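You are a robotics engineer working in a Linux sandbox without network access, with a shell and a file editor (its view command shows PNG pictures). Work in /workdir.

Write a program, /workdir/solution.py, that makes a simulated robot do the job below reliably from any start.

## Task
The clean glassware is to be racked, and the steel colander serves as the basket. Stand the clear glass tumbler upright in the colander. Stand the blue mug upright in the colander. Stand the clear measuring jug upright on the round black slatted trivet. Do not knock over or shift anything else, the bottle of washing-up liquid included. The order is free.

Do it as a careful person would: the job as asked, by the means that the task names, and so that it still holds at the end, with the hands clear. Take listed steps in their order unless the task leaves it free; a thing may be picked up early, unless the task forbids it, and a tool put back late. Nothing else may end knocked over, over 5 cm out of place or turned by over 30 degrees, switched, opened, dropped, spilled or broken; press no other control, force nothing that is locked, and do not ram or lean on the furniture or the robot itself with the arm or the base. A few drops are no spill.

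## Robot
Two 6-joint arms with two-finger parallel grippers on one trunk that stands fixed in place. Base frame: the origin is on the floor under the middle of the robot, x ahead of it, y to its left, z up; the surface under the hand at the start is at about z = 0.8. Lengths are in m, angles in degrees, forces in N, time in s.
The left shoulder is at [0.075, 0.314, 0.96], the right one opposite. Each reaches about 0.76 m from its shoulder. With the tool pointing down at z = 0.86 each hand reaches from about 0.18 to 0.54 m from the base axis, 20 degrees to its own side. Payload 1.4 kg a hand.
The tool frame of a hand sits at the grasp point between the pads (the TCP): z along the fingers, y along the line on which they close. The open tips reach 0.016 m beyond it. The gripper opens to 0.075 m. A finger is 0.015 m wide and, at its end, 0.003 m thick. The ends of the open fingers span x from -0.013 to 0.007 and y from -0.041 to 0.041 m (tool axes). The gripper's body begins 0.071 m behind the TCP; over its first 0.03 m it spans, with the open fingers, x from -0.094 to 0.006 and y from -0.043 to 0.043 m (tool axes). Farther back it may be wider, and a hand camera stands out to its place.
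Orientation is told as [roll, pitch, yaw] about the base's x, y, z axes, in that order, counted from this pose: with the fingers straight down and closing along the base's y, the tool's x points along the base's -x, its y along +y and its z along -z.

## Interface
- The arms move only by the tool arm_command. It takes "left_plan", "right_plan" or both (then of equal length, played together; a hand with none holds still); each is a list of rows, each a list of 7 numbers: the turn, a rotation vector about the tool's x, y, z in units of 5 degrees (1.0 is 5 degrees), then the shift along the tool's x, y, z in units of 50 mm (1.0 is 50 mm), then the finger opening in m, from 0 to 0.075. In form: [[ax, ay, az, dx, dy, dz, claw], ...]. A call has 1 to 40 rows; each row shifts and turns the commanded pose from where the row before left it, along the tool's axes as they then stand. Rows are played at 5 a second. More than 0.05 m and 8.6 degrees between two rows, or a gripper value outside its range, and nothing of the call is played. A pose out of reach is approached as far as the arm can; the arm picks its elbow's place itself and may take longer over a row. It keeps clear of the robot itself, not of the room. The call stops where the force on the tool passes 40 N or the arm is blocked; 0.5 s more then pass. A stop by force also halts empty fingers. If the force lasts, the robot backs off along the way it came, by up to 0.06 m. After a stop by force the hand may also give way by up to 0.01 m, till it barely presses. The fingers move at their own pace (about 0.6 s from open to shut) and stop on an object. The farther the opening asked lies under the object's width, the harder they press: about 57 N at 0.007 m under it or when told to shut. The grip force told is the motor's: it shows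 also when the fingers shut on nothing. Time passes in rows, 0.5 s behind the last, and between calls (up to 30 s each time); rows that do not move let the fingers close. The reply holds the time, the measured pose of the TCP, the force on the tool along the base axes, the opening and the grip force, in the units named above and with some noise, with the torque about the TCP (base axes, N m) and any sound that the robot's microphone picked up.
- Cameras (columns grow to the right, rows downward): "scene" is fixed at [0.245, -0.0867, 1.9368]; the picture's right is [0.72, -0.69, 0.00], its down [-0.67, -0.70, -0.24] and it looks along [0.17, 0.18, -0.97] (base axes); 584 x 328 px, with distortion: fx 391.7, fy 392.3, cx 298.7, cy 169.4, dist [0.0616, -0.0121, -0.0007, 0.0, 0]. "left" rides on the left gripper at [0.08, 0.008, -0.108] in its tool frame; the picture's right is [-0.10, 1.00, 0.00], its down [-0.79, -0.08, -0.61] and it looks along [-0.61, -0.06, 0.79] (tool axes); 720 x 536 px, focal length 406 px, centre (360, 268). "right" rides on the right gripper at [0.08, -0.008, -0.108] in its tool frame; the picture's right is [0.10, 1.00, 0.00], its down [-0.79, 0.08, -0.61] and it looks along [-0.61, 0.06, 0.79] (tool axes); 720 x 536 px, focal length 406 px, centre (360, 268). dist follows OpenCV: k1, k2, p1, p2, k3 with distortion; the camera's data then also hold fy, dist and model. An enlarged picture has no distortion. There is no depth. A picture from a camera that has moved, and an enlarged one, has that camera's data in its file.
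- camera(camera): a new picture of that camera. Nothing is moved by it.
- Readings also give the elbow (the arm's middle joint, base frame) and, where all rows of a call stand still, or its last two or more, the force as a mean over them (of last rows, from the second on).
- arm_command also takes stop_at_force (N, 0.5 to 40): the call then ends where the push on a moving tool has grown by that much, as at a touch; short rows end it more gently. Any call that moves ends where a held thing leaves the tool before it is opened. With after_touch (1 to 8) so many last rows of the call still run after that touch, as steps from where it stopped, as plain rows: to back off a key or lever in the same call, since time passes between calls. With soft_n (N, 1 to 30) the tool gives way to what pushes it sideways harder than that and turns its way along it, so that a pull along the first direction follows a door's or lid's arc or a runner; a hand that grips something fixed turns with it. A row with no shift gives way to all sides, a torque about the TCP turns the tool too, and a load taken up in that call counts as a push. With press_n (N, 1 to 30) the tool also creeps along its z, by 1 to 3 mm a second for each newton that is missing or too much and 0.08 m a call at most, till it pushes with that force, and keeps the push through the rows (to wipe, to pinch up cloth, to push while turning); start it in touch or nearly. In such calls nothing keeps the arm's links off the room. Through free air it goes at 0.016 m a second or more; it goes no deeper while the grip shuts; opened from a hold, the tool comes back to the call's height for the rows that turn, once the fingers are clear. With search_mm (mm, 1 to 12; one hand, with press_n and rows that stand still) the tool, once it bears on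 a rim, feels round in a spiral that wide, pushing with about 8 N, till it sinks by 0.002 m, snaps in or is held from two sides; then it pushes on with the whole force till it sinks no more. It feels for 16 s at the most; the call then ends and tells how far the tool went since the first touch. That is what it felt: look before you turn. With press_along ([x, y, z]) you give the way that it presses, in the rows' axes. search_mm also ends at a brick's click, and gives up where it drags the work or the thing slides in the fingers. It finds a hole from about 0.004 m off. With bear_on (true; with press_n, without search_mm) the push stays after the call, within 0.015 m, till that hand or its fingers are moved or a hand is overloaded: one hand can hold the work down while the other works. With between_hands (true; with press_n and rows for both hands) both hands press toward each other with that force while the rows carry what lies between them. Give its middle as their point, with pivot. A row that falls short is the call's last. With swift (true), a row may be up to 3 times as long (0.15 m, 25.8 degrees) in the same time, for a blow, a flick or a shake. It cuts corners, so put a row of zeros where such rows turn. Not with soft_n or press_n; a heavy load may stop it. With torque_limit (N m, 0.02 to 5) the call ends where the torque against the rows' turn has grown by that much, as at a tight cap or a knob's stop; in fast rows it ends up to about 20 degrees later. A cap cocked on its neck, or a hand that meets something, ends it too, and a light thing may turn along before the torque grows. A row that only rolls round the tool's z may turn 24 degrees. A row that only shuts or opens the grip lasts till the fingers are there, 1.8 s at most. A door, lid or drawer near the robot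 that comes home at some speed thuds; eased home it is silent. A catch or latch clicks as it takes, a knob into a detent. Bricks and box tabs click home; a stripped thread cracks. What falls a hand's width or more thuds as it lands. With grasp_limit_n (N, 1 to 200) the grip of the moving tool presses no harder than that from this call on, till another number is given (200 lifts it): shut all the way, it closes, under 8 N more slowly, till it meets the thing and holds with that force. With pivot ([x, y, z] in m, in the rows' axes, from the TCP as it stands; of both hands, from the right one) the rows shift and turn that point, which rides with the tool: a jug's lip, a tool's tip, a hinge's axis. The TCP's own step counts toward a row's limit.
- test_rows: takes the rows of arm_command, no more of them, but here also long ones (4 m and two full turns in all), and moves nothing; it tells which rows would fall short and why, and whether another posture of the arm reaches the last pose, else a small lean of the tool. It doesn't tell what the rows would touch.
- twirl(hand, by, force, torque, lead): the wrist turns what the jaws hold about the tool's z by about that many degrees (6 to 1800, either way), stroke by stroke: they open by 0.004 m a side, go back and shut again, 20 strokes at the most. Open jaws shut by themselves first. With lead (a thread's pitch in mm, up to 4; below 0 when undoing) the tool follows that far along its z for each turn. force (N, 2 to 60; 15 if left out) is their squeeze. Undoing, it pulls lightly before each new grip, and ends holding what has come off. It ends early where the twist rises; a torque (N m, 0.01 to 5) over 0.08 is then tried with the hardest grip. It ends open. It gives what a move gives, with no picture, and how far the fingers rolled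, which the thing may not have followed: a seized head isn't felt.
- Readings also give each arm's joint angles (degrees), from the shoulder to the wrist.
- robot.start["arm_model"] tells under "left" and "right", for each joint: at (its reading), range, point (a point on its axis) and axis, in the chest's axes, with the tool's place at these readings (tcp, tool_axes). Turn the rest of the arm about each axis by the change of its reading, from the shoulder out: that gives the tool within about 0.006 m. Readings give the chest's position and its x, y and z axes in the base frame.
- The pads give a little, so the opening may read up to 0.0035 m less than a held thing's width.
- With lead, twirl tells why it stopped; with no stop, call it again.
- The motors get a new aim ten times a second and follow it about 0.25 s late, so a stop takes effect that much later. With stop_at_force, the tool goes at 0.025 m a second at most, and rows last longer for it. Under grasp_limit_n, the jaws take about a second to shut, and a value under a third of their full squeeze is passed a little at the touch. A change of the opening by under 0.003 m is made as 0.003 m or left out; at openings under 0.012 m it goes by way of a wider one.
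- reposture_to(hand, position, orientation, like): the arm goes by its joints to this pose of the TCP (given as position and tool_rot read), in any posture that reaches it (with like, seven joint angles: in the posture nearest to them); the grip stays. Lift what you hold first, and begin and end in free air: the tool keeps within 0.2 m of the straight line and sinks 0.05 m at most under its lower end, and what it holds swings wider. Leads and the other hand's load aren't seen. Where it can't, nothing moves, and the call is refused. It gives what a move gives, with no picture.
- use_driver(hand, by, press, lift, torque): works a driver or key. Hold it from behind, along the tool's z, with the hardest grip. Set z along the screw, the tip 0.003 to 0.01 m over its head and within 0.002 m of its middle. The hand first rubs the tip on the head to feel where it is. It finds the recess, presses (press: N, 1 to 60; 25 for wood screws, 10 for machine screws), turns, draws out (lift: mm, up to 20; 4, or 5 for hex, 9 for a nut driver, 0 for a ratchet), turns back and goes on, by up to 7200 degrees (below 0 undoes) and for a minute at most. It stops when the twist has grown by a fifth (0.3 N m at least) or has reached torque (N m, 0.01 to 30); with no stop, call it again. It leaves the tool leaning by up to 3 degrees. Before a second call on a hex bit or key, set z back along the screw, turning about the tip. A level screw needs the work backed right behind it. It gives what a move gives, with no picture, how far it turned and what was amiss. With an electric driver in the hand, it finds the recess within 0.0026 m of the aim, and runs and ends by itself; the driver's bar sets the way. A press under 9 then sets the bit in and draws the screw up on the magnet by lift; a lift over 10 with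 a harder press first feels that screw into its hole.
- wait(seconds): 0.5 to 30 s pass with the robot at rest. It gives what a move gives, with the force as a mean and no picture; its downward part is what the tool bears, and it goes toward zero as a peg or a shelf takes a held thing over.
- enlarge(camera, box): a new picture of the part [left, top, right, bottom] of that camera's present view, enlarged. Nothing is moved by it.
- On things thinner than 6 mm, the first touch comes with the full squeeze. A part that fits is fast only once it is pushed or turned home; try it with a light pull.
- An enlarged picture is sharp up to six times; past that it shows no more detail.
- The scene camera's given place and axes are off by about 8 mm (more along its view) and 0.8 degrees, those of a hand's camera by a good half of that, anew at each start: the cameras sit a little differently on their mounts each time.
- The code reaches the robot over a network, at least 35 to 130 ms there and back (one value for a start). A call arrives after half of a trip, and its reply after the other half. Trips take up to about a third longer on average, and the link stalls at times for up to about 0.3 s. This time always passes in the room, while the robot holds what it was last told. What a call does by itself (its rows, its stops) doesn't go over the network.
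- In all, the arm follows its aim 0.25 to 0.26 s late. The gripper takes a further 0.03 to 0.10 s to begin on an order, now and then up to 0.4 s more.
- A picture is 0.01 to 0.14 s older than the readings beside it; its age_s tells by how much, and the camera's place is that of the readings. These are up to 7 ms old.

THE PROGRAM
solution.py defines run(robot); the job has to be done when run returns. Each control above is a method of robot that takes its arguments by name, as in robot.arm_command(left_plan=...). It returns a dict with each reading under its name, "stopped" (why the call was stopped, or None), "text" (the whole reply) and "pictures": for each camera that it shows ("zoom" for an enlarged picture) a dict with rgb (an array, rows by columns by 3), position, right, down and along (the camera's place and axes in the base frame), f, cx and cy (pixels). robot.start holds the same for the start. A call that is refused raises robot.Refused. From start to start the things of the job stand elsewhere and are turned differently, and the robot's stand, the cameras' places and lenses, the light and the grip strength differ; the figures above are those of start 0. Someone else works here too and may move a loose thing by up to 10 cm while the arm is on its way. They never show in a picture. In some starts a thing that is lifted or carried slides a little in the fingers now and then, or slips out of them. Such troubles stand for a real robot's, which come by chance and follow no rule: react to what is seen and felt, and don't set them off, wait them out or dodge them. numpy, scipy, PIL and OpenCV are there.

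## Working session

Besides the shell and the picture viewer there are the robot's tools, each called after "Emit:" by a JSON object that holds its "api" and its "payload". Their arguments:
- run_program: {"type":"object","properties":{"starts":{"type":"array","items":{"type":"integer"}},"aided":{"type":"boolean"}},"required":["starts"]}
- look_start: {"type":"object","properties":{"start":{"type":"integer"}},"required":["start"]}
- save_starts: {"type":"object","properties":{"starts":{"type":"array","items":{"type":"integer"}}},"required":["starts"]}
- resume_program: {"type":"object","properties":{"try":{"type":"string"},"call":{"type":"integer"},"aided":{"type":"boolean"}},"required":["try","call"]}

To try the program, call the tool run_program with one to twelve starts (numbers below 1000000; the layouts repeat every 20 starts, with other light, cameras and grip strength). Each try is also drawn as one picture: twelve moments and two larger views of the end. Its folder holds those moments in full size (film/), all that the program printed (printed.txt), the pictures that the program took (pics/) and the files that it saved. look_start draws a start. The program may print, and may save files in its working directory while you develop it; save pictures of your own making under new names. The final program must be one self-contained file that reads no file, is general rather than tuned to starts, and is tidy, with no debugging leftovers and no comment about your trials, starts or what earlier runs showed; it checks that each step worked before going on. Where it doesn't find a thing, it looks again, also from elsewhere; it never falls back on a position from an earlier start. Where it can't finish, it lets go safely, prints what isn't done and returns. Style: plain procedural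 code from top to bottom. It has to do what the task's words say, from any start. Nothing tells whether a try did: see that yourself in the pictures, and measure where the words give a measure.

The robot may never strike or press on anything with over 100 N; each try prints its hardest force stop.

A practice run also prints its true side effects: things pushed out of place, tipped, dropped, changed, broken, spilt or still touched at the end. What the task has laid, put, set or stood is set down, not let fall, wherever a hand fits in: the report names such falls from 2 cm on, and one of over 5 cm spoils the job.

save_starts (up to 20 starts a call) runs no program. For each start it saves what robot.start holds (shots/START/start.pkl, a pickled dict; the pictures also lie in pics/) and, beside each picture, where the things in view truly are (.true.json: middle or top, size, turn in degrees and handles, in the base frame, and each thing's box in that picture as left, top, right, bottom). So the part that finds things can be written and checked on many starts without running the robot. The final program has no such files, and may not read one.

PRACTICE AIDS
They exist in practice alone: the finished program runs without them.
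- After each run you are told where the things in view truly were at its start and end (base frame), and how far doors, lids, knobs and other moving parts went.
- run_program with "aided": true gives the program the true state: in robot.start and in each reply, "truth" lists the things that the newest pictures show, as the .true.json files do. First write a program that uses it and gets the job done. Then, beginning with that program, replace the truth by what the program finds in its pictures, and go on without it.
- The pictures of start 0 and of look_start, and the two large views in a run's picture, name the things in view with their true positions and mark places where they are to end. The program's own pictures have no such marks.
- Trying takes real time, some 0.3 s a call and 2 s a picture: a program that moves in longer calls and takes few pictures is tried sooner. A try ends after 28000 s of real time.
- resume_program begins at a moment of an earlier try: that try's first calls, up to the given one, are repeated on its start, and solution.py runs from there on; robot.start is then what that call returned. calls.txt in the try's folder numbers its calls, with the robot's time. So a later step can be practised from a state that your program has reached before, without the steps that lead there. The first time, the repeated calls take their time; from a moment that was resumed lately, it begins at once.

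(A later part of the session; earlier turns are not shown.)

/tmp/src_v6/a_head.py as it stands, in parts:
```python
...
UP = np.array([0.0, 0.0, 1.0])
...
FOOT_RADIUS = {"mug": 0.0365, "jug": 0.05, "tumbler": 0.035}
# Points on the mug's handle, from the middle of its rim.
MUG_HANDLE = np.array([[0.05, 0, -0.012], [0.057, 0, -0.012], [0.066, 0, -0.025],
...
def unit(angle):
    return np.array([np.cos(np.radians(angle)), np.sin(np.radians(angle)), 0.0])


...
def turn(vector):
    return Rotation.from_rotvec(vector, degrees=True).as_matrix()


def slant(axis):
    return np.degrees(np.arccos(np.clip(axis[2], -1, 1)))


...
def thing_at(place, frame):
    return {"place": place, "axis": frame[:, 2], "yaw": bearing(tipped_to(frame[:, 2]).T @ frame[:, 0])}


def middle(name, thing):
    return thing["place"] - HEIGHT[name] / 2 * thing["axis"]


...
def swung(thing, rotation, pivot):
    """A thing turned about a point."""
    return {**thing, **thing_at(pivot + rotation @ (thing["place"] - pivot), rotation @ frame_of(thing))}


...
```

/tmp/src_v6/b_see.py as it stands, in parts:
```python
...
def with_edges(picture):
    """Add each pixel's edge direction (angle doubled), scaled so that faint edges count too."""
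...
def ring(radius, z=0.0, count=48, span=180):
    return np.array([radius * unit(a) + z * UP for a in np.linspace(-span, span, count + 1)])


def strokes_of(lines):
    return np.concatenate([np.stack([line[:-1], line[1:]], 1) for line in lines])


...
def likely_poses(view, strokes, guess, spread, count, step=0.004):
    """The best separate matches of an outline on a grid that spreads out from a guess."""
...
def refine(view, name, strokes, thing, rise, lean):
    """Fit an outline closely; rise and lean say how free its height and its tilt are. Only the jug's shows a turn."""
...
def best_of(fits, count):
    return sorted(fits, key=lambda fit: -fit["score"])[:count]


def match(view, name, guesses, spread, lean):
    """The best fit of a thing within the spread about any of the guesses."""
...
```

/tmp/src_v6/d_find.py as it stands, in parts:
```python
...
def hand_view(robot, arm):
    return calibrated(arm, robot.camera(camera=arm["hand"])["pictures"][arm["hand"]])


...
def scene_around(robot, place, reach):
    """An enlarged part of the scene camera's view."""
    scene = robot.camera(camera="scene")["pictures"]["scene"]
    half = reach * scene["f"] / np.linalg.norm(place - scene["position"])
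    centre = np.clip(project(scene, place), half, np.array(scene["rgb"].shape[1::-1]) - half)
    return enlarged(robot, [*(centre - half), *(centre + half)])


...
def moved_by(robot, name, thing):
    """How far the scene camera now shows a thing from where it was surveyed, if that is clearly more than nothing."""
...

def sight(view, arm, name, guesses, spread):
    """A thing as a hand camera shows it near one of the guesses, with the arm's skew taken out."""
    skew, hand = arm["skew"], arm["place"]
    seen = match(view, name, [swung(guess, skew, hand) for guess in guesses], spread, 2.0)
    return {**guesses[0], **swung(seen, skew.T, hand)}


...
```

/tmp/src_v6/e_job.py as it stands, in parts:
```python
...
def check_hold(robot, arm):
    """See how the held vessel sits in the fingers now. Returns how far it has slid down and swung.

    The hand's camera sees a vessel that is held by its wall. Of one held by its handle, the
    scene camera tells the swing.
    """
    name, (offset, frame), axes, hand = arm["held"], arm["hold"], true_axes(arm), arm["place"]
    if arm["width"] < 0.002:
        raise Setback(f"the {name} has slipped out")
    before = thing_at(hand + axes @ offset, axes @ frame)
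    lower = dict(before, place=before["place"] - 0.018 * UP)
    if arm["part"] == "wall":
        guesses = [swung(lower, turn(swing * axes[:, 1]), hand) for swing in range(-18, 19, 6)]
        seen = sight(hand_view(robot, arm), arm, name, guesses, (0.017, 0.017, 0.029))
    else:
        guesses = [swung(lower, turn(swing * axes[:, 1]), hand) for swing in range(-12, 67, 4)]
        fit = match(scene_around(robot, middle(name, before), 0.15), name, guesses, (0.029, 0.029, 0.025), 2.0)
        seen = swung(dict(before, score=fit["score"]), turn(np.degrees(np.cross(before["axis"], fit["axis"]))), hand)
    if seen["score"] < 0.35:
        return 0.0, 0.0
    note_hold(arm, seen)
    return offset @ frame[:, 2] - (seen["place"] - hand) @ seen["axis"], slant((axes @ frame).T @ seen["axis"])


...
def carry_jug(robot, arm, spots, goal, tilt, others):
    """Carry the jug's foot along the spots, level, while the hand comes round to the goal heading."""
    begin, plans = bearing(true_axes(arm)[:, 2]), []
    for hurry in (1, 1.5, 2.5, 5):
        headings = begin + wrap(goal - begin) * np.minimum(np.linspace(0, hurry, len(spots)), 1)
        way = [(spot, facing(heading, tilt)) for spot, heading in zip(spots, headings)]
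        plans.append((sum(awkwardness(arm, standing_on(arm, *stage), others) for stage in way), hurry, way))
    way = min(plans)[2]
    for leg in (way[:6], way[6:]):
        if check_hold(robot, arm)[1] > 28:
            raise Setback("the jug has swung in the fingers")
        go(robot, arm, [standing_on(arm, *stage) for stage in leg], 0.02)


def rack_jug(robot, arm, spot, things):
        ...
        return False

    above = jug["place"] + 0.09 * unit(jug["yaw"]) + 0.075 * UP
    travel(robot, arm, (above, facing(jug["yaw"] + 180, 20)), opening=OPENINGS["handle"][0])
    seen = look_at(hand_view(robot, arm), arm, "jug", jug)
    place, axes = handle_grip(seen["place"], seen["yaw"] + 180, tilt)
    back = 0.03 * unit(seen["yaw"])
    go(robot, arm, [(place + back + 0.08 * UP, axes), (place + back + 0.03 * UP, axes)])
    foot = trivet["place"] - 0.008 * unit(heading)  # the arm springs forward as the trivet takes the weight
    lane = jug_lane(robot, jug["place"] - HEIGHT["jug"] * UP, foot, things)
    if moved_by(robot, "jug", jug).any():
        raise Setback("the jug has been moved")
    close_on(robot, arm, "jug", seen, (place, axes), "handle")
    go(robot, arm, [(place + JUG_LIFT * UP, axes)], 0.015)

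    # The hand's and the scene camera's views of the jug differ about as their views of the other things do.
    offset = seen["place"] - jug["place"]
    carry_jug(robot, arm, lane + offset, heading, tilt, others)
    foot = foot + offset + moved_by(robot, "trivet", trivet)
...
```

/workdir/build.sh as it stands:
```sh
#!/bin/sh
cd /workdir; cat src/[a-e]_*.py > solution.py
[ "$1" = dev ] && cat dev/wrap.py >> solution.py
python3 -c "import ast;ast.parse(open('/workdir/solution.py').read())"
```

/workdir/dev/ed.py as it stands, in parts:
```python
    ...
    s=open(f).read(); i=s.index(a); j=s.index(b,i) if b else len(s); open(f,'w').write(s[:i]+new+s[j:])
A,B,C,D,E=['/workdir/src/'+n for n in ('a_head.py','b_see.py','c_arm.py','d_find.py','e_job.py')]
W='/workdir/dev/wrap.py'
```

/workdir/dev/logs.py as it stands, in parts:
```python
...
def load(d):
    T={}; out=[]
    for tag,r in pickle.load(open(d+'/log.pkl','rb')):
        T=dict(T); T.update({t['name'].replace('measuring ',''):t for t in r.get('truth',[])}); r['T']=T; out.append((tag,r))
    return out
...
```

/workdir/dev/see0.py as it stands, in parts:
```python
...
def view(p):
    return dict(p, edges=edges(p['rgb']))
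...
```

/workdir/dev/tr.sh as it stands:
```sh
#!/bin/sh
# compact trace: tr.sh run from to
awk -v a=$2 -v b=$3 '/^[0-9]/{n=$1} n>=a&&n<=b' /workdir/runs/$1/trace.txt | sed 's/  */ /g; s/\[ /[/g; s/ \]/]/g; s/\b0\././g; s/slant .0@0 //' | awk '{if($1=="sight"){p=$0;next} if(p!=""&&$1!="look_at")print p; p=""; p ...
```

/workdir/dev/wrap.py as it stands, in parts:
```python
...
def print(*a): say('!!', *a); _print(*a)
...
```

```bash
cd /workdir && cat > dev/jugz2.py <<'E'
import sys,glob,os,json,time; sys.path.insert(0,'/workdir/dev')
from logs import *
exec(''.join(open('/workdir/src/'+n).read() for n in ('a_head.py','b_see.py','c_arm.py','d_find.py')))
np.set_printoptions(precision=0,suppress=True,linewidth=200)
S=pickle.load(open('/tmp/jugs.pkl','rb'))
for f,c,yaw,tag,h in (('079',[.481,-.228,.8725],-162,'fn moved_by',0),('086',[.470,-.2325,.876],-162,'c',[0.4093, -0.2547, 0.9095]),('089',[.576,-.192,.886],-166,'c',[0.5163, -0.211, 0.9211]),('094',[.727,-.1375,.905],-166,'c',[0.6698, -0.1571, 0.9352])):
    j=json.load(open(f'/workdir/runs/038_start170/pics/{f}_zoom.json')); j={k:np.array(v) if isinstance(v,list) else v for k,v in j.items()}
    p=dict(j,rgb=cv2.imread(f'/workdir/runs/038_start170/pics/{f}_zoom.png')[...,::-1].copy()); c=np.array(c)
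    g={'place':c+.0725*UP,'axis':UP,'yaw':yaw}
    fit=match(with_edges(p),'jug',[swung(g,turn(s*unit(g['yaw']+90)),c) for s in range(-32,13,4)],(.029,.029,.025),2.0)
    S.append(dict(run='170',tag=tag,pic=p,c=c,T={'tilt':0},fit=fit))
def ranged(view, fit):
    rims = strokes_of([ring(radius, 0, 40, 135) for radius in (0.0572, 0.0598)])
    ray = view["position"] - fit["place"]
    places = [fit["place"] + ray * rise / ray[2] for rise in np.linspace(-0.04, 0.04, 9)]
    return best_of([refine(view, "rim", rims, dict(fit, place=place), 0.003, 0.0) for place in places], 1)[0]
def ranged2(view, fit):
    rims = strokes_of([ring(radius, 0, 40, 135) for radius in (0.0572, 0.0598)])
    ray = view["position"] - fit["place"]
    places = [fit["place"] + ray * rise / ray[2] for rise in np.arange(-0.05, 0.05, 0.002)]
    return best_of([likely_poses(view, rims, dict(fit, place=place), (0.003,0.003,0), 1, 0.0004)[0] for place in places], 1)[0]
last=None
for s in S:
    v=with_edges(s['pic']); t=time.time(); fs=[s['fit'],ranged(v,s['fit']),ranged2(v,s['fit'])]
    e=np.array([(middle('jug',f)-s['c'])*1000 for f in fs])
    if s['tag']=='fn moved_by': base=e; print(s['run'],'base',*e,f"{fs[2]['score']:.2f}")
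    else: print('     ',*(e-base),f"{fs[2]['score']:.2f} tilt {s['T']['tilt']} {slant(fs[0]['axis']):.0f}  {time.time()-t:.1f}s")
E
python3 dev/jugz2.py
```

```text
032_start130 base [-1.  4. 10.] [-1.  3. -0.] [-2.  3. -0.] 1.27
      [ -0.  -0. -24.] [-3.  1. -1.] [-3.  1. -0.] 1.16 tilt 9 9  0.4s
032_start131 base [-7. 12. -8.] [-8. 12. -4.] [-8. 12. -4.] 1.28
      [-8.  0. 15.] [-3.  1. -2.] [-3.  1. -1.] 1.12 tilt 4 4  0.3s
032_start132 base [-2.  1. -9.] [-5.  3. -5.] [-5.  3. -5.] 1.22
      [ 4. -4. -8.] [ 2. -5. -3.] [ 2. -4. -2.] 1.10 tilt 6 5  0.5s
032_start133 base [-11.   7.   5.] [-15.  12.  15.] [-15.  13.  17.] 1.09
032_start134 base [12. -1.  4.] [12.  1.  5.] [12.  1.  4.] 1.35
      [-3.  2. 10.] [-3.  0. -0.] [-3.  0. -0.] 1.35 tilt 2 2  0.4s
032_start135 base [ 1. -6. 18.] [ 3. -8.  5.] [ 3. -8.  6.] 1.17
      [-3. -3. -3.] [-1. -2.  0.] [-1. -2.  1.] 0.76 tilt 2 2  0.3s
032_start136 base [-25.  16.  17.] [-26.  12.   5.] [-26.  11.   5.] 1.49
      [-3. -5. -4.] [ 1. -3. -1.] [ 1. -4. -2.] 1.25 tilt 5 5  0.4s
032_start137 base [ 6. 17.  3.] [ 4. 25. 16.] [ 4. 24. 15.] 1.38
      [-2.  0. -4.] [ -4.  -5. -10.] [-5. -4. -8.] 0.85 tilt 7 8  0.4s
032_start138 base [  1. -14.   3.] [-1. -6. 19.] [-1. -6. 19.] 1.33
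      [-8. 11. 18.] [-3. -1. -9.] [ -3.  -2. -10.] 1.30 tilt 4 4  0.4s
032_start139 base [-6.  1. 14.] [-8. -3. -1.] [-8. -3. -0.] 1.41
      [-4. -0. -8.] [-1.  2. -2.] [-1.  1. -4.] 1.25 tilt 4 3  0.4s
033_start142 base [-6.  2. -4.] [-10.   5.   4.] [-10.   5.   4.] 1.17
      [-1.  2.  3.] [ 0. -0. -2.] [ 1. -1. -3.] 0.90 tilt 4 5  0.5s
      [ 1.  0. -3.] [ 0. -1. -3.] [ 1. -1. -5.] 0.79 tilt 2 4  0.5s
      [-1. -0. -0.] [-0. -3. -6.] [-0. -3. -6.] 0.88 tilt 1 2  0.5s
033_start144 base [ 5. -9. 26.] [  3. -11.  14.] [  3. -11.  14.] 1.45
      [ -4.  -3. -21.] [-0. -0. -3.] [-0. -0. -3.] 1.33 tilt 4 4  0.4s
      [ -3.  -4. -22.] [-2. -1. -5.] [-2. -1. -4.] 1.39 tilt 3 4  0.4s
      [-6. -2. -5.] [-3. -0. -5.] [-3. -0. -5.] 1.25 tilt 2 3  0.4s
033_start147 base [-9. 20. 18.] [-8. 22.  6.] [-8. 22.  6.] 1.41
      [ 1. -0. -3.] [ 1. -0. -2.] [ 1. -0. -3.] 1.38 tilt 3 3  0.4s
      [-2. -1. -3.] [-1. -0. -1.] [-1. -0. -1.] 1.09 tilt 2 2  0.5s
      [-5. -2. -0.] [-2. -1.  0.] [-2. -1. -0.] 0.89 tilt 2 2  0.5s
033_start148 base [  1.   1. -16.] [ 2.  6. -2.] [ 2.  6. -2.] 1.22
      [2. 2. 3.] [ 1. -1. -4.] [ 0. -2. -5.] 1.15 tilt 9 9  0.4s
      [ 2.  8. 23.] [-0. -1. -3.] [-0. -1. -3.] 1.22 tilt 4 4  0.5s
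      [-1.  7. 25.] [-2. -1. -2.] [-2. -0. -1.] 1.16 tilt 4 4  0.5s
033_start153 base [-5. -8. 19.] [ -7. -12.   6.] [ -7. -12.   5.] 1.50
      [-0.  0. -4.] [ 0.  1. -2.] [ 0.  1. -2.] 1.36 tilt 3 3  0.4s
      [-3. -1. -7.] [-1.  1. -3.] [-1.  1. -3.] 1.18 tilt 7 7  0.5s
      [-5. -3. -3.] [-2. -0.  1.] [-2. -1.  1.] 1.29 tilt 9 9  0.5s
033_start159 base [-11.   8.  16.] [-11.   8.  23.] [-11.   8.  24.] 1.27
      [ -2.   1. -12.] [-0. -0.  0.] [-0.  0. -2.] 1.16 tilt 3 4  0.5s
      [-0. -0.  1.] [-1. -2. -1.] [-1. -1. -1.] 0.97 tilt 3 3  0.5s
      [-4. -6. 22.] [-2. -3.  0.] [-3. -3.  0.] 0.80 tilt 1 2  0.5s
033_start159 base [-11.   8.  18.] [-11.   8.  24.] [-11.   8.  24.] 1.25
      [ -3.   1. -20.] [ 0.  0. -1.] [ 0.  0. -0.] 1.13 tilt 3 4  0.5s
      [-0. -1. -4.] [-0. -2. -3.] [-1. -2. -2.] 0.94 tilt 2 3  0.5s
      [-3. -6. 19.] [-0. -3. -2.] [-0. -2. -3.] 0.78 tilt 1 1  0.4s
170 base [29.  5. 15.] [27. -1.  2.] [26. -2.  1.] 1.45
      [-20.  -3.  -3.] [-20.  -3.  -1.] [-19.  -1.   1.] 1.35 tilt 0 3  0.4s
      [-21.  -3.   1.] [-20.  -2.   1.] [-19.  -1.   3.] 1.30 tilt 0 3  0.4s
      [-30.  -6. -12.] [-28.  -5. -11.] [-27.  -4. -10.] 1.16 tilt 0 2  0.5s
```

```bash
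cd /workdir && cat dev/ed.py && cat dev/x7.py && python3 - <<'E'
import re
def sub(f,a,b):
    p='/workdir/src/'+f; s=open(p).read(); assert s.count(a)==1,(f,a,s.count(a)); open(p,'w').write(s.replace(a,b))
sub('a_head.py','''# Points on the mug's handle''','''JUG_RIM_RADII = 0.0572, 0.0598
# Points on the mug's handle''')
sub('d_find.py','''def sight(view, arm''','''def jug_from_afar(robot, guesses):
    """The jug, if the scene camera shows it near a guess. The size of its rim, inside and out, tells its height."""
    view = scene_around(robot, middle("jug", guesses[0]), 0.15)
    fit = match(view, "jug", guesses, (0.033, 0.033, 0.025), 2.0)
    rim, ray = strokes_of([ring(radius, 0, 40, 135) for radius in JUG_RIM_RADII]), view["position"] - fit["place"]
    on_ray = [dict(fit, place=fit["place"] + ray * rise / ray[2]) for rise in np.linspace(-0.04, 0.04, 9)]
    fit = best_of([refine(view, "jug", rim, guess, 0.003, 0.0) for guess in on_ray], 1)[0]
    return fit if fit["score"] > 0.5 else None


def sight(view, arm''')
sub('e_job.py','''    The hand's camera sees a vessel that is held by its wall. Of one held by its handle, the
    scene camera tells the swing.
''','''    The hand's camera sees a vessel that is held by its wall, the scene camera one held by its handle.
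''')
sub('e_job.py','''        seen = sight(hand_view(robot, arm), arm, name, guesses, (0.017, 0.017, 0.029))
    else:
        guesses = [swung(lower, turn(swing * axes[:, 1]), hand) for swing in range(-12, 67, 4)]
        fit = match(scene_around(robot, middle(name, before), 0.15), name, guesses, (0.029, 0.029, 0.025), 2.0)
        seen = swung(dict(before, score=fit["score"]), turn(np.degrees(np.cross(before["axis"], fit["axis"]))), hand)
    if seen["score"] < 0.35:
        return 0.0, 0.0
''','''        seen = sight(hand_view(robot, arm), arm, name, guesses, (0.017, 0.017, 0.029))
    else:
        seen = jug_from_afar(robot, [swung(lower, turn(swing * axes[:, 1]), hand) for swing in range(-12, 67, 4)])
        if seen:
            swing = turn(np.degrees(np.cross(before["axis"], seen["axis"])))
            seen.update(thing_at(seen["place"] + arm["scene_offset"], swing @ axes @ frame))
    if not seen or seen["score"] < 0.35:
        return 0.0, 0.0
''')
sub('e_job.py','for leg in (way[:6], way[6:]):','for leg in (way[:6], way[5:]):')
sub('e_job.py','''    if moved_by(robot, "jug", jug).any():''','''    arm["scene_offset"] = seen["place"] - (jug_from_afar(robot, [jug]) or jug)["place"]
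    if moved_by(robot, "jug", jug).any():''')
sub('e_job.py','foot = trivet["place"] - 0.008 * unit(heading)','foot = trivet["place"] - 0.012 * unit(heading)')
E
awk 'length>120' src/*.py; ./build.sh dev
```

```text
def sub(f,a,b):
    s=open(f).read(); assert s.count(a)==1,(f,a,s.count(a)); open(f,'w').write(s.replace(a,b))
def between(f,a,b,new):
    s=open(f).read(); i=s.index(a); j=s.index(b,i) if b else len(s); open(f,'w').write(s[:i]+new+s[j:])
A,B,C,D,E=['/workdir/src/'+n for n in ('a_head.py','b_see.py','c_arm.py','d_find.py','e_job.py')]
W='/workdir/dev/wrap.py'

# resumed try: take the first survey and the spots from the try's log
sys.path.insert(0, '/workdir/dev')
_survey = survey
def survey(robot, first):
    if not first:
        import logs
        _survey(logs.Replay(list(logs.surveys(logs.load('/workdir/runs/' + ORIGIN)))[0]), first)
        loc = sys._getframe(1).f_locals
        loc['spots'].update({n: middle(n, first['things'][n]) for n in HOME})
        for n in SKIP: loc['tries'][n] = TRIES
        for n in DONE: loc['placed'][n] = True
    return _survey(robot, first)
```

Emit:
{"api": "resume_program", "payload": {"try": "038_start170", "call": 50, "aided": true}}

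```text
start 170: the program ran to its end; ended at 273 s after 134 calls; force stops 0; side effects: none; picture: runs/043_start170/film.png
truly, at the start (base frame, m): tumbler middle [0.56, 0.225, 0.846], turned -42.0 degrees; colander middle [0.491, 0.018, 0.862], turned 7.0 degrees; mug middle [0.435, 0.349, 0.847], turned -9.0 degrees; measuring jug middle [0.475, -0.277, 0.872], turned 146.0 degrees; trivet middle [0.77, -0.13, 0.809], turned -90.0 degrees; washing-up liquid middle [0.842, 0.028, 0.912], turned 145.0 degrees; cup of peas middle [0.68, -0.29, 0.838], turned -90.0 degrees; top counter unit drawer middle [0.61, 0.555, 0.684], slid to 0.0 (shut 0.0, open 0.475)
truly, at the end (base frame, m): tumbler middle [0.483, 0.063, 0.893], turned -73.0 degrees; colander middle [0.491, 0.018, 0.862], turned 7.0 degrees; mug middle [0.501, -0.023, 0.872], turned -40.0 degrees; measuring jug middle [0.761, -0.134, 0.89], turned -165.0 degrees; trivet middle [0.77, -0.13, 0.809], turned -90.0 degrees; washing-up liquid middle [0.842, 0.028, 0.912], turned 145.0 degrees
truly, parts that move: top counter unit drawer slides from 0 (shut) to 475 (open) mm: 0 at the start, 0 to 0 on the way, 0 at the end; dial turns from 0 (shut) to 355 (open) degrees: 0 at the start, 0 to 0 on the way, 0 at the end; right burner knob turns from 0 (shut) to 160 (open) degrees: 0 at the start, 0 to 0 on the way, 0 at the end
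END jug off 0.005 z 0.818 tilt 0; mug off 0.029 z 0.825 tilt 6; tumbler off 0.046 z 0.847 tilt 1; m-t 0.074
```

```bash
cd /workdir && sh dev/tr.sh 043_start170 10 45 200
```

```text
10 t96 rack_jug r23 [.419 -.26 1.018] e [-2 -2 -2] [-1 -19 17] F [4 1 2] w .0655 jug[.502 -.226 .945]t0 
 mount right (-2, 1, -5)
 look_at jug [.506 -.229 .93] err [4. -3. -15.] yaw -163 s .68 skew 4.1@7
12 t99 rack_jug r9 [.392 -.269 .903] e [0 -5 3] [-1 -42 17] F [0 1 3] w .0655 jug[.502 -.226 .945]t0 
 moved_by colander [. . .]
 moved_by peas [. . .]
 moved_by jug [. . .]
21 t104 close_on r5 [.415 -.262 .867] e [-5 -7 -2] [0 -41 17] F [-4 -1 1] w .0655 jug[.502 -.226 .945]t0 
22 t105 close_on r3 [.421 -.255 .869] e [-5 -7 -3] [0 -42 17] F [-3 -1 0] w .0655 jug[.502 -.226 .945]t0 
23 t106 close_on r1 [.421 -.255 .87] e [-5 -7 -2] [1 -42 16] F [-2 -1 0] w .0215 jug[.502 -.226 .946]t0 
24 t108 rack_jug r5 [.411 -.258 .911] e [-10 -3 -11] [0 -40 16] F [-3 0 -3] w .0204 jug[.473 -.235 .952]t7 
 check_hold jug slid 28 swung 4 depth 32
27 t112 carry_jug r13 [.527 -.214 .944] e [-13 -7 -13] [-1 -44 14] F [-4 -2 -2] w .0204 jug[.591 -.193 .99]t3 
 check_hold jug slid -2 swung 1 depth 34
30 t118 carry_jug r20 [.683 -.161 .958] e [-8 -6 -8] [-2 -48 15] F [5 1 2] w .0204 jug[.745 -.14 1.006]t1 
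 moved_by trivet [. . .]
 check_hold jug slid 4 swung 1 depth 30
35 t121 set_down r3 [.688 -.159 .95] e [-11 -7 -18] [-2 -49 15] F [-6 -2 -4] w .0204 jug[.747 -.139 .998]t2 
36 t122 set_down r3 [.698 -.154 .949] e [-9 -8 -9] [-2 -51 14] F [10 2 1] w .0204 jug[.756 -.134 .998]t3 
37 t124 set_down r3 [.697 -.154 .937] e [-11 -8 -13] [-2 -50 14] F [-15 -5 -4] w .0204 jug[.756 -.134 .987]t3 
38 t125 set_down r3 [.696 -.154 .934] e [-11 -8 -8] [-1 -50 14] F [-1 -1 1] w .0204 jug[.757 -.133 .984]t3 
39 t126 set_down r3 [.697 -.154 .919] e [-10 -8 -15] [-1 -48 14] F [1 0 0] w .0204 jug[.755 -.133 .967]t1 
40 t127 set_down r2 [.699 -.153 .916] e [-8 -7 -10] [-1 -49 14] F [4 1 1] w .0204 jug[.757 -.132 .964]t1 
41 t128 set_down r2 [.702 -.152 .915] e [-5 -6 -3] [-1 -50 14] F [-4 -1 0] w .0204 jug[.761 -.131 .965]t2 
42 t129 set_down r3 [.703 -.152 .914] e [-5 -7 4] [-1 -50 14] F [-4 -1 1] w .0204 jug[.762 -.131 .965]t3 
43 t131 set_down r3 [.705 -.152 .913] e [-3 -6 11] [-1 -51 14] F [-2 -1 3] w .0204 jug[.766 -.13 .965]t3 
44 t132 let_go r3 [.706 -.154 .912] e [1 -2 -1] [-2 -52 14] F [8 2 1] w .0204 jug[.768 -.13 .966]t4 
45 t133 let_go r1 [.704 -.154 .91] e [0 -2 -3] [-2 -51 15] F [2 1 0] w .0603 jug[.775 -.13 .963]t0 
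```

```bash
cd /workdir && ./build.sh && cp -r src /tmp/src_v7
```

```text
(no output)
```

Emit:
{"api": "run_program", "payload": {"starts": [171,172,173,174,175,176,177,178,179,180,190], "aided": false}}

```text
start 171: the program ran to its end; ended at 240 s after 171 calls; force stops 0; side effects: none; picture: runs/044_start171/film.png
truly, at the start (base frame, m): tumbler middle [0.577, 0.397, 0.846], turned 160.0 degrees; colander middle [0.52, 0.183, 0.862], turned -178.0 degrees; mug middle [0.439, 0.465, 0.847], turned 51.0 degrees; measuring jug middle [0.44, -0.17, 0.872], turned 40.0 degrees; trivet middle [0.786, -0.029, 0.809], turned 84.0 degrees; washing-up liquid middle [0.762, 0.132, 0.912], turned 29.0 degrees; cup of peas middle [0.68, -0.19, 0.838], turned -90.0 degrees; top counter unit drawer middle [0.61, 0.655, 0.684], slid to 0.0 (shut 0.0, open 0.475)
truly, at the end (base frame, m): tumbler middle [0.509, 0.228, 0.893], turned 144.0 degrees; colander middle [0.52, 0.183, 0.862], turned -178.0 degrees; mug middle [0.544, 0.16, 0.871], turned 15.0 degrees; measuring jug middle [0.778, -0.029, 0.89], turned -158.0 degrees; trivet middle [0.786, -0.029, 0.809], turned 84.0 degrees; washing-up liquid middle [0.762, 0.132, 0.912], turned 29.0 degrees
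truly, parts that move: top counter unit drawer slides from 0 (shut) to 475 (open) mm: 0 at the start, 0 to 0 on the way, 0 at the end; right burner knob turns from 0 (shut) to 160 (open) degrees: 0 at the start, 0 to 0 on the way, 0 at the end; second counter unit drawer slides from 0 (shut) to 475 (open) mm: 0 at the start, 0 to 0 on the way, 0 at the end; left burner knob turns from 0 (shut) to 160 (open) degrees: 0 at the start, 0 to 0 on the way, 0 at the end

start 172: the program ran to its end; ended at 295 s after 199 calls; force stops 0; side effects: none; picture: runs/044_start172/film.png
truly, at the start (base frame, m): tumbler middle [0.511, 0.269, 0.846], turned -118.0 degrees; colander middle [0.451, -0.037, 0.862], turned -94.0 degrees; mug middle [0.372, 0.306, 0.847], turned -25.0 degrees; measuring jug middle [0.469, -0.3, 0.872], turned 90.0 degrees; trivet middle [0.72, -0.13, 0.809], turned -90.0 degrees; washing-up liquid middle [0.684, 0.043, 0.912], turned -162.0 degrees; top counter unit drawer middle [0.56, 0.555, 0.684], slid to 0.0 (shut 0.0, open 0.475); cup of peas middle [0.63, -0.29, 0.838], turned -90.0 degrees; right burner knob middle [0.639, 0.382, 0.851], turned to 0.0 degrees (shut 0.0, open 160.0); left burner knob middle [0.639, 0.75, 0.851], turned to 0.0 degrees (shut 0.0, open 160.0); second counter unit drawer middle [0.56, 0.555, 0.562], slid to 0.0 (shut 0.0, open 0.475)
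truly, at the end (base frame, m): tumbler middle [0.48, -0.001, 0.893], turned -169.0 degrees; colander middle [0.451, -0.037, 0.862], turned -94.0 degrees; mug middle [0.44, -0.075, 0.871], turned -66.0 degrees; measuring jug middle [0.709, -0.142, 0.89], turned -157.0 degrees; trivet middle [0.72, -0.13, 0.809], turned -90.0 degrees; washing-up liquid middle [0.684, 0.043, 0.912], turned -162.0 degrees
truly, parts that move: top counter unit drawer slides from 0 (shut) to 475 (open) mm: 0 at the start, 0 to 0 on the way, 0 at the end; right burner knob turns from 0 (shut) to 160 (open) degrees: 0 at the start, 0 to 0 on the way, 0 at the end; left burner knob turns from 0 (shut) to 160 (open) degrees: 0 at the start, 0 to 0 on the way, 0 at the end; second counter unit drawer slides from 0 (shut) to 475 (open) mm: 0 at the start, 0 to 0 on the way, 0 at the end; dial turns from 0 (shut) to 355 (open) degrees: 0 at the start, 0 to 0 on the way, 0 at the end
Setback: the jug has been moved
Setback: stopped in row 5 (left hand): the held thing left the tool; the commanded pose is now the measured one

start 173: the program ran to its end; ended at 251 s after 191 calls; force stops 0; side effects: none; picture: runs/044_start173/film.png
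truly, at the start (base frame, m): tumbler middle [0.511, 0.413, 0.846], turned -39.0 degrees; colander middle [0.5, 0.1, 0.862], turned -90.0 degrees; mug middle [0.372, 0.421, 0.847], turned 167.0 degrees; measuring jug middle [0.428, -0.178, 0.872], turned 168.0 degrees; trivet middle [0.72, -0.03, 0.809], turned -90.0 degrees; washing-up liquid middle [0.664, 0.115, 0.912], turned 82.0 degrees; cup of peas middle [0.63, -0.19, 0.838], turned -90.0 degrees; top counter unit drawer middle [0.56, 0.655, 0.684], slid to 0.0 (shut 0.0, open 0.475); right burner knob middle [0.639, 0.482, 0.851], turned to 0.0 degrees (shut 0.0, open 160.0); second counter unit drawer middle [0.56, 0.655, 0.562], slid to 0.0 (shut 0.0, open 0.475)
truly, at the end (base frame, m): tumbler middle [0.5, 0.15, 0.895], turned -70.0 degrees; colander middle [0.5, 0.1, 0.862], turned -90.0 degrees; mug middle [0.48, 0.084, 0.87], turned 149.0 degrees; measuring jug middle [0.713, -0.032, 0.89], turned -158.0 degrees; trivet middle [0.72, -0.03, 0.809], turned -90.0 degrees; washing-up liquid middle [0.664, 0.115, 0.912], turned 82.0 degrees
truly, parts that move: top counter unit drawer slides from 0 (shut) to 475 (open) mm: 0 at the start, 0 to 0 on the way, 0 at the end; right burner knob turns from 0 (shut) to 160 (open) degrees: 0 at the start, 0 to 0 on the way, 0 at the end; second counter unit drawer slides from 0 (shut) to 475 (open) mm: 0 at the start, 0 to 0 on the way, 0 at the end; dial turns from 0 (shut) to 355 (open) degrees: 0 at the start, 0 to 0 on the way, 0 at the end; left burner knob turns from 0 (shut) to 160 (open) degrees: 0 at the start, 0 to 0 on the way, 0 at the end
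Setback: the jug has been moved

start 174: the program ran to its end; ended at 481 s after 307 calls; force stops 0; side effects: none; picture: runs/044_start174/film.png
truly, at the start (base frame, m): tumbler middle [0.549, 0.273, 0.846], turned -49.0 degrees; colander middle [0.5, 0.05, 0.862], turned -90.0 degrees; mug middle [0.378, 0.305, 0.847], turned 131.0 degrees; measuring jug middle [0.447, -0.204, 0.872], turned 3.0 degrees; trivet middle [0.72, -0.08, 0.809], turned -90.0 degrees; washing-up liquid middle [0.831, 0.102, 0.912], turned -76.0 degrees; cup of peas middle [0.63, -0.24, 0.838], turned -90.0 degrees; cup of sweetcorn middle [0.755, -0.285, 0.838], turned -90.0 degrees; right burner knob middle [0.639, 0.432, 0.851], turned to 0.0 degrees (shut 0.0, open 160.0); top counter unit drawer middle [0.56, 0.605, 0.684], slid to 0.0 (shut 0.0, open 0.475)
truly, at the end (base frame, m): tumbler middle [0.509, 0.024, 0.87], turned -84.0 degrees; colander middle [0.5, 0.05, 0.862], turned -90.0 degrees; mug middle [0.502, 0.096, 0.894], turned 2.0 degrees; measuring jug middle [0.71, -0.081, 0.89], turned -162.0 degrees; trivet middle [0.72, -0.08, 0.809], turned -90.0 degrees; washing-up liquid middle [0.831, 0.102, 0.912], turned -76.0 degrees
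truly, parts that move: right burner knob turns from 0 (shut) to 160 (open) degrees: 0 at the start, 0 to 0 on the way, 0 at the end; top counter unit drawer slides from 0 (shut) to 475 (open) mm: 0 at the start, 0 to 0 on the way, 0 at the end; dial turns from 0 (shut) to 355 (open) degrees: 0 at the start, 0 to 0 on the way, 0 at the end; left burner knob turns from 0 (shut) to 160 (open) degrees: 0 at the start, 0 to 0 on the way, 0 at the end
Setback: the fingers got no proper hold
Setback: stopped in row 9 (left hand): the held thing left the tool; the commanded pose is now the measured one

start 175: the program ran to its end; ended at 187 s after 137 calls; force stops 0; side effects: none; picture: runs/044_start175/film.png
truly, at the start (base frame, m): tumbler middle [0.545, 0.269, 0.846], turned -93.0 degrees; colander middle [0.5, 0.05, 0.862], turned -90.0 degrees; mug middle [0.38, 0.318, 0.847], turned -70.0 degrees; measuring jug middle [0.476, -0.245, 0.872], turned 178.0 degrees; trivet middle [0.72, -0.08, 0.809], turned -90.0 degrees; washing-up liquid middle [0.783, 0.085, 0.912], turned -69.0 degrees; top counter unit drawer middle [0.56, 0.605, 0.684], slid to 0.0 (shut 0.0, open 0.475); cup of peas middle [0.63, -0.24, 0.838], turned -90.0 degrees; right burner knob middle [0.639, 0.432, 0.851], turned to 0.0 degrees (shut 0.0, open 160.0); left burner knob middle [0.639, 0.8, 0.851], turned to 0.0 degrees (shut 0.0, open 160.0); second counter unit drawer middle [0.56, 0.605, 0.562], slid to 0.0 (shut 0.0, open 0.475)
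truly, at the end (base frame, m): tumbler middle [0.484, 0.095, 0.894], turned -128.0 degrees; colander middle [0.5, 0.05, 0.862], turned -90.0 degrees; mug middle [0.512, 0.011, 0.87], turned -108.0 degrees; measuring jug middle [0.716, -0.081, 0.89], turned -164.0 degrees; trivet middle [0.72, -0.08, 0.809], turned -90.0 degrees; washing-up liquid middle [0.783, 0.085, 0.912], turned -69.0 degrees
truly, parts that move: top counter unit drawer slides from 0 (shut) to 475 (open) mm: 0 at the start, 0 to 0 on the way, 0 at the end; right burner knob turns from 0 (shut) to 160 (open) degrees: 0 at the start, 0 to 0 on the way, 0 at the end; left burner knob turns from 0 (shut) to 160 (open) degrees: 0 at the start, 0 to 0 on the way, 0 at the end; second counter unit drawer slides from 0 (shut) to 475 (open) mm: 0 at the start, 0 to 0 on the way, 0 at the end; dial turns from 0 (shut) to 355 (open) degrees: 0 at the start, 0 to 0 on the way, 0 at the end

start 176: the program ran to its end; ended at 190 s after 137 calls; force stops 0; side effects: none; picture: runs/044_start176/film.png
truly, at the start (base frame, m): tumbler middle [0.508, 0.263, 0.846], turned -101.0 degrees; colander middle [0.5, 0.05, 0.862], turned -90.0 degrees; mug middle [0.471, 0.403, 0.847], turned 65.0 degrees; measuring jug middle [0.389, -0.217, 0.872], turned 137.0 degrees; trivet middle [0.739, -0.074, 0.809], turned -177.0 degrees; washing-up liquid middle [0.791, 0.082, 0.912], turned 26.0 degrees; cup of peas middle [0.63, -0.24, 0.838], turned -90.0 degrees; cup of sweetcorn middle [0.755, -0.285, 0.838], turned -90.0 degrees; right burner knob middle [0.639, 0.432, 0.851], turned to 0.0 degrees (shut 0.0, open 160.0); wooden spatula middle [0.81, 0.2, 0.806], turned -2.0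 degrees
truly, at the end (base frame, m): tumbler middle [0.493, 0.096, 0.894], turned -122.0 degrees; colander middle [0.5, 0.05, 0.862], turned -90.0 degrees; mug middle [0.521, 0.023, 0.871], turned 2.0 degrees; measuring jug middle [0.719, -0.087, 0.89], turned -160.0 degrees; trivet middle [0.739, -0.074, 0.809], turned -177.0 degrees; washing-up liquid middle [0.791, 0.082, 0.912], turned 26.0 degrees
truly, parts that move: right burner knob turns from 0 (shut) to 160 (open) degrees: 0 at the start, 0 to 0 on the way, 0 at the end; dial turns from 0 (shut) to 355 (open) degrees: 0 at the start, 0 to 0 on the way, 0 at the end; left burner knob turns from 0 (shut) to 160 (open) degrees: 0 at the start, 0 to 0 on the way, 0 at the end

start 177: the program ran to its end; ended at 234 s after 168 calls; force stops 0; side effects: none; picture: runs/044_start177/film.png
truly, at the start (base frame, m): tumbler middle [0.549, 0.256, 0.846], turned -141.0 degrees; colander middle [0.458, 0.018, 0.862], turned -1.0 degrees; mug middle [0.408, 0.382, 0.847], turned 142.0 degrees; measuring jug middle [0.415, -0.266, 0.872], turned -109.0 degrees; trivet middle [0.72, -0.13, 0.809], turned -90.0 degrees; washing-up liquid middle [0.771, 0.057, 0.912], turned 117.0 degrees; cup of peas middle [0.63, -0.29, 0.838], turned -90.0 degrees; cup of sweetcorn middle [0.755, -0.335, 0.838], turned -90.0 degrees; right burner knob middle [0.639, 0.382, 0.851], turned to 0.0 degrees (shut 0.0, open 160.0); top counter unit drawer middle [0.56, 0.555, 0.684], slid to 0.0 (shut 0.0, open 0.475)
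truly, at the end (base frame, m): tumbler middle [0.476, 0.06, 0.893], turned -180.0 degrees; colander middle [0.458, 0.018, 0.862], turned -1.0 degrees; mug middle [0.435, 0.007, 0.872], turned 127.0 degrees; measuring jug middle [0.708, -0.128, 0.89], turned -166.0 degrees; trivet middle [0.72, -0.13, 0.809], turned -90.0 degrees; washing-up liquid middle [0.771, 0.057, 0.912], turned 117.0 degrees
truly, parts that move: right burner knob turns from 0 (shut) to 160 (open) degrees: 0 at the start, 0 to 0 on the way, 0 at the end; top counter unit drawer slides from 0 (shut) to 475 (open) mm: 0 at the start, 0 to 0 on the way, 0 at the end; dial turns from 0 (shut) to 355 (open) degrees: 0 at the start, 0 to 0 on the way, 0 at the end

start 178: the program ran to its end; ended at 255 s after 169 calls; force stops 0; side effects: none; picture: runs/044_start178/film.png
truly, at the start (base frame, m): tumbler middle [0.528, 0.341, 0.846], turned 117.0 degrees; colander middle [0.486, -0.033, 0.862], turned 179.0 degrees; mug middle [0.495, 0.177, 0.847], turned 89.0 degrees; measuring jug middle [0.458, -0.284, 0.872], turned -29.0 degrees; trivet middle [0.753, -0.105, 0.809], turned 0.0 degrees; washing-up liquid middle [0.732, 0.037, 0.912], turned -23.0 degrees; cup of peas middle [0.68, -0.29, 0.838], turned -90.0 degrees; top counter unit drawer middle [0.61, 0.555, 0.684], slid to 0.0 (shut 0.0, open 0.475); right burner knob middle [0.689, 0.382, 0.851], turned to 0.0 degrees (shut 0.0, open 160.0); left burner knob middle [0.689, 0.75, 0.851], turned to 0.0 degrees (shut 0.0, open 160.0); second counter unit drawer middle [0.61, 0.555, 0.562], slid to 0.0 (shut 0.0, open 0.475); cup of sweetcorn middle [0.805, -0.335, 0.838], turned -90.0 degrees
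truly, at the end (base frame, m): tumbler middle [0.507, 0.008, 0.893], turned 73.0 degrees; colander middle [0.486, -0.033, 0.862], turned 179.0 degrees; mug middle [0.462, -0.043, 0.871], turned 126.0 degrees; measuring jug middle [0.754, -0.108, 0.89], turned -154.0 degrees; trivet middle [0.753, -0.105, 0.809], turned 0.0 degrees; washing-up liquid middle [0.732, 0.037, 0.912], turned -23.0 degrees
truly, parts that move: top counter unit drawer slides from 0 (shut) to 475 (open) mm: 0 at the start, 0 to 0 on the way, 0 at the end; right burner knob turns from 0 (shut) to 160 (open) degrees: 0 at the start, 0 to 0 on the way, 0 at the end; left burner knob turns from 0 (shut) to 160 (open) degrees: 0 at the start, 0 to 0 on the way, 0 at the end; second counter unit drawer slides from 0 (shut) to 475 (open) mm: 0 at the start, 0 to 0 on the way, 0 at the end; dial turns from 0 (shut) to 355 (open) degrees: 0 at the start, 0 to 0 on the way, 0 at the end

start 179: the program ran to its end; ended at 243 s after 188 calls; force stops 0; side effects: none; picture: runs/044_start179/film.png
truly, at the start (base frame, m): tumbler middle [0.544, 0.24, 0.846], turned 84.0 degrees; colander middle [0.5, 0.0, 0.862], turned -90.0 degrees; mug middle [0.428, 0.244, 0.847], turned 177.0 degrees; measuring jug middle [0.4, -0.338, 0.872], turned -40.0 degrees; trivet middle [0.72, -0.13, 0.809], turned -90.0 degrees; washing-up liquid middle [0.855, 0.03, 0.912], turned -100.0 degrees; cup of peas middle [0.63, -0.29, 0.838], turned -90.0 degrees; cup of sweetcorn middle [0.755, -0.335, 0.838], turned -90.0 degrees; right burner knob middle [0.639, 0.382, 0.851], turned to 0.0 degrees (shut 0.0, open 160.0); top counter unit drawer middle [0.56, 0.555, 0.684], slid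 to 0.0 (shut 0.0, open 0.475)
truly, at the end (base frame, m): tumbler middle [0.523, 0.039, 0.892], turned 49.0 degrees; colander middle [0.5, 0.0, 0.862], turned -90.0 degrees; mug middle [0.469, -0.013, 0.872], turned 143.0 degrees; measuring jug middle [0.718, -0.136, 0.89], turned -159.0 degrees; trivet middle [0.72, -0.13, 0.809], turned -90.0 degrees; washing-up liquid middle [0.855, 0.03, 0.912], turned -100.0 degrees
truly, parts that move: right burner knob turns from 0 (shut) to 160 (open) degrees: 0 at the start, 0 to 0 on the way, 0 at the end; top counter unit drawer slides from 0 (shut) to 475 (open) mm: 0 at the start, 0 to 0 on the way, 0 at the end; dial turns from 0 (shut) to 355 (open) degrees: 0 at the start, 0 to 0 on the way, 0 at the end
Setback: the jug has been moved

start 180: the simulator could not run this start; take another

start 190: the program ran to its end; ended at 274 s after 189 calls; force stops 0; side effects: none; picture: runs/044_start190/film.png
truly, at the start (base frame, m): tumbler middle [0.56, 0.225, 0.846], turned -42.0 degrees; colander middle [0.491, 0.018, 0.862], turned 7.0 degrees; mug middle [0.435, 0.349, 0.847], turned -9.0 degrees; measuring jug middle [0.475, -0.277, 0.872], turned 146.0 degrees; trivet middle [0.77, -0.13, 0.809], turned -90.0 degrees; washing-up liquid middle [0.842, 0.028, 0.912], turned 145.0 degrees; right burner knob middle [0.689, 0.382, 0.851], turned to 0.0 degrees (shut 0.0, open 160.0); cup of peas middle [0.68, -0.29, 0.838], turned -90.0 degrees; top counter unit drawer middle [0.61, 0.555, 0.684], slid to 0.0 (shut 0.0, open 0.475)
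truly, at the end (base frame, m): tumbler middle [0.496, 0.064, 0.894], turned -77.0 degrees; colander middle [0.491, 0.018, 0.862], turned 7.0 degrees; mug middle [0.491, -0.024, 0.871], turned -55.0 degrees; measuring jug middle [0.752, -0.129, 0.89], turned -168.0 degrees; trivet middle [0.77, -0.13, 0.809], turned -90.0 degrees; washing-up liquid middle [0.842, 0.028, 0.912], turned 145.0 degrees
truly, parts that move: right burner knob turns from 0 (shut) to 160 (open) degrees: 0 at the start, 0 to 0 on the way, 0 at the end; top counter unit drawer slides from 0 (shut) to 475 (open) mm: 0 at the start, 0 to 0 on the way, 0 at the end; dial turns from 0 (shut) to 355 (open) degrees: 0 at the start, 0 to 0 on the way, 0 at the end; left burner knob turns from 0 (shut) to 160 (open) degrees: 0 at the start, 0 to 0 on the way, 0 at the end
Setback: the mug has slid to the fingertips
Setback: the mug has been moved
```

```bash
cd /workdir && python3 - <<'E'
import cv2,numpy as np,glob
ims=[]
for d in sorted(glob.glob('runs/044_*')):
    fs=sorted(glob.glob(d+'/pics/*_left.png'))
    if len(fs)<2: continue
    im=cv2.imread(fs[-1])[0:400,110:610]; im=cv2.resize(im,(375,300)); im=(255*(im/255.)**0.8).astype(np.uint8)
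    cv2.putText(im,d[-3:]+' '+fs[-1][-12:-9],(5,25),0,.8,(0,255,255),2); ims.append(im)
while len(ims)%4: ims.append(ims[0]*0)
cv2.imwrite('/tmp/f.png',np.vstack([np.hstack(ims[i:i+4]) for i in range(0,len(ims),4)]))
E
```

```text
(no output)
```

View /tmp/f.png

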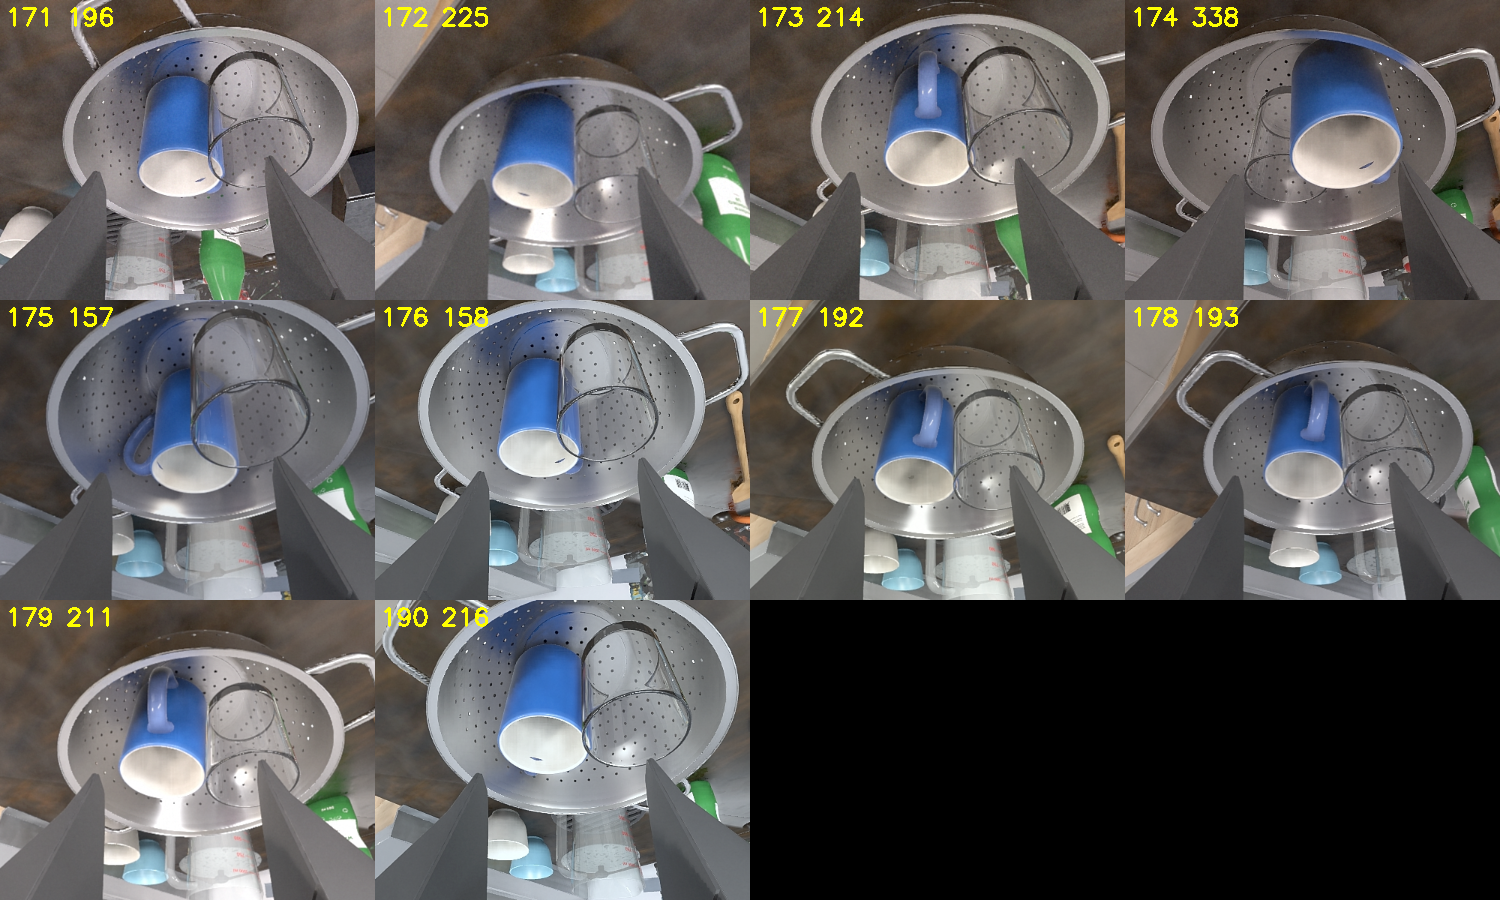

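View /workdir/runs/044_start174/film.png

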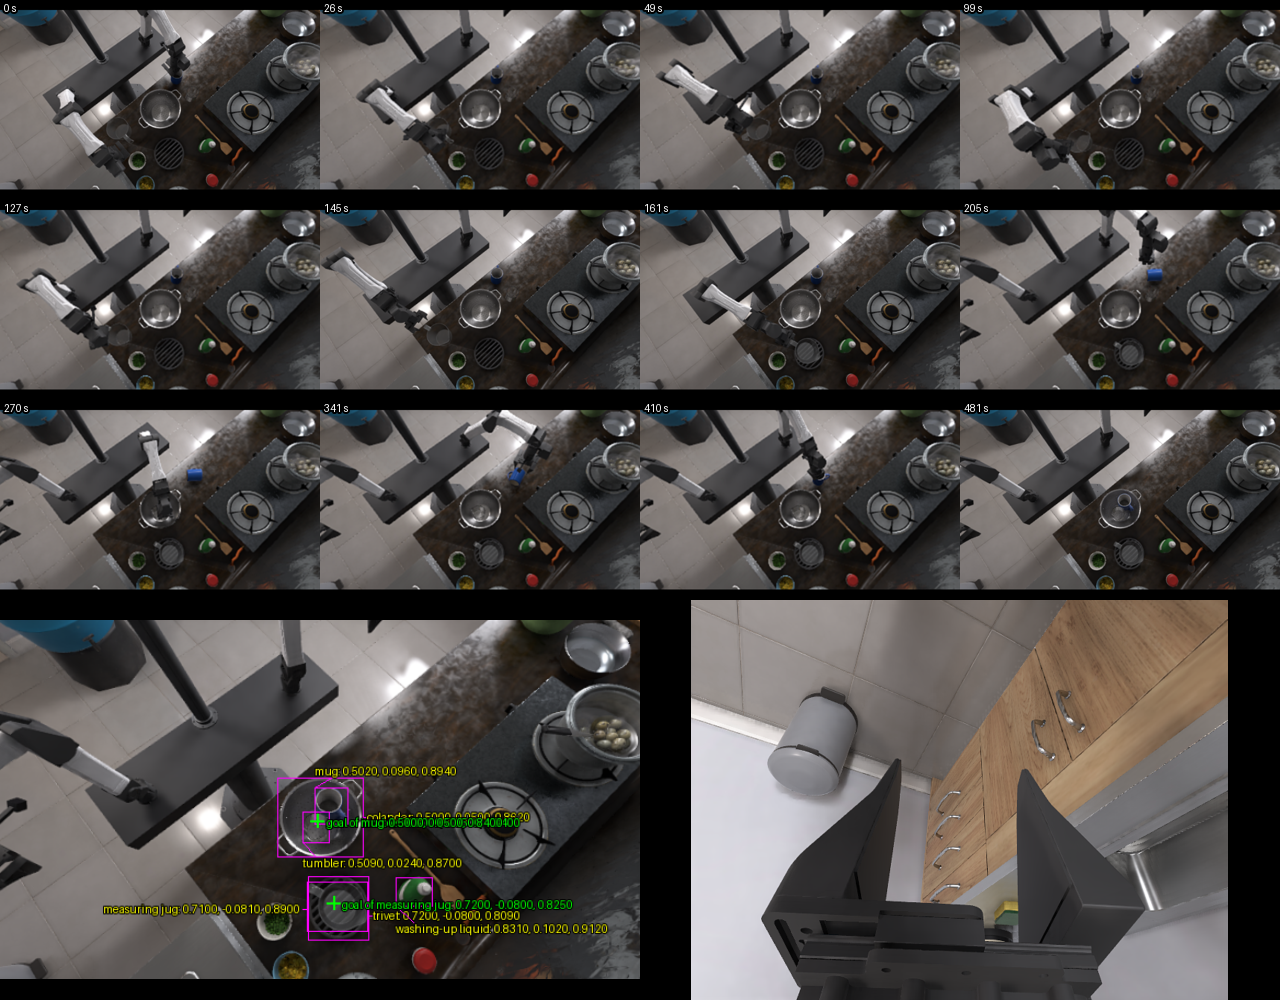

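```bash
cd /workdir && cmp solution.py runs/044_start171/solution.py && echo same
```

```text
same
```

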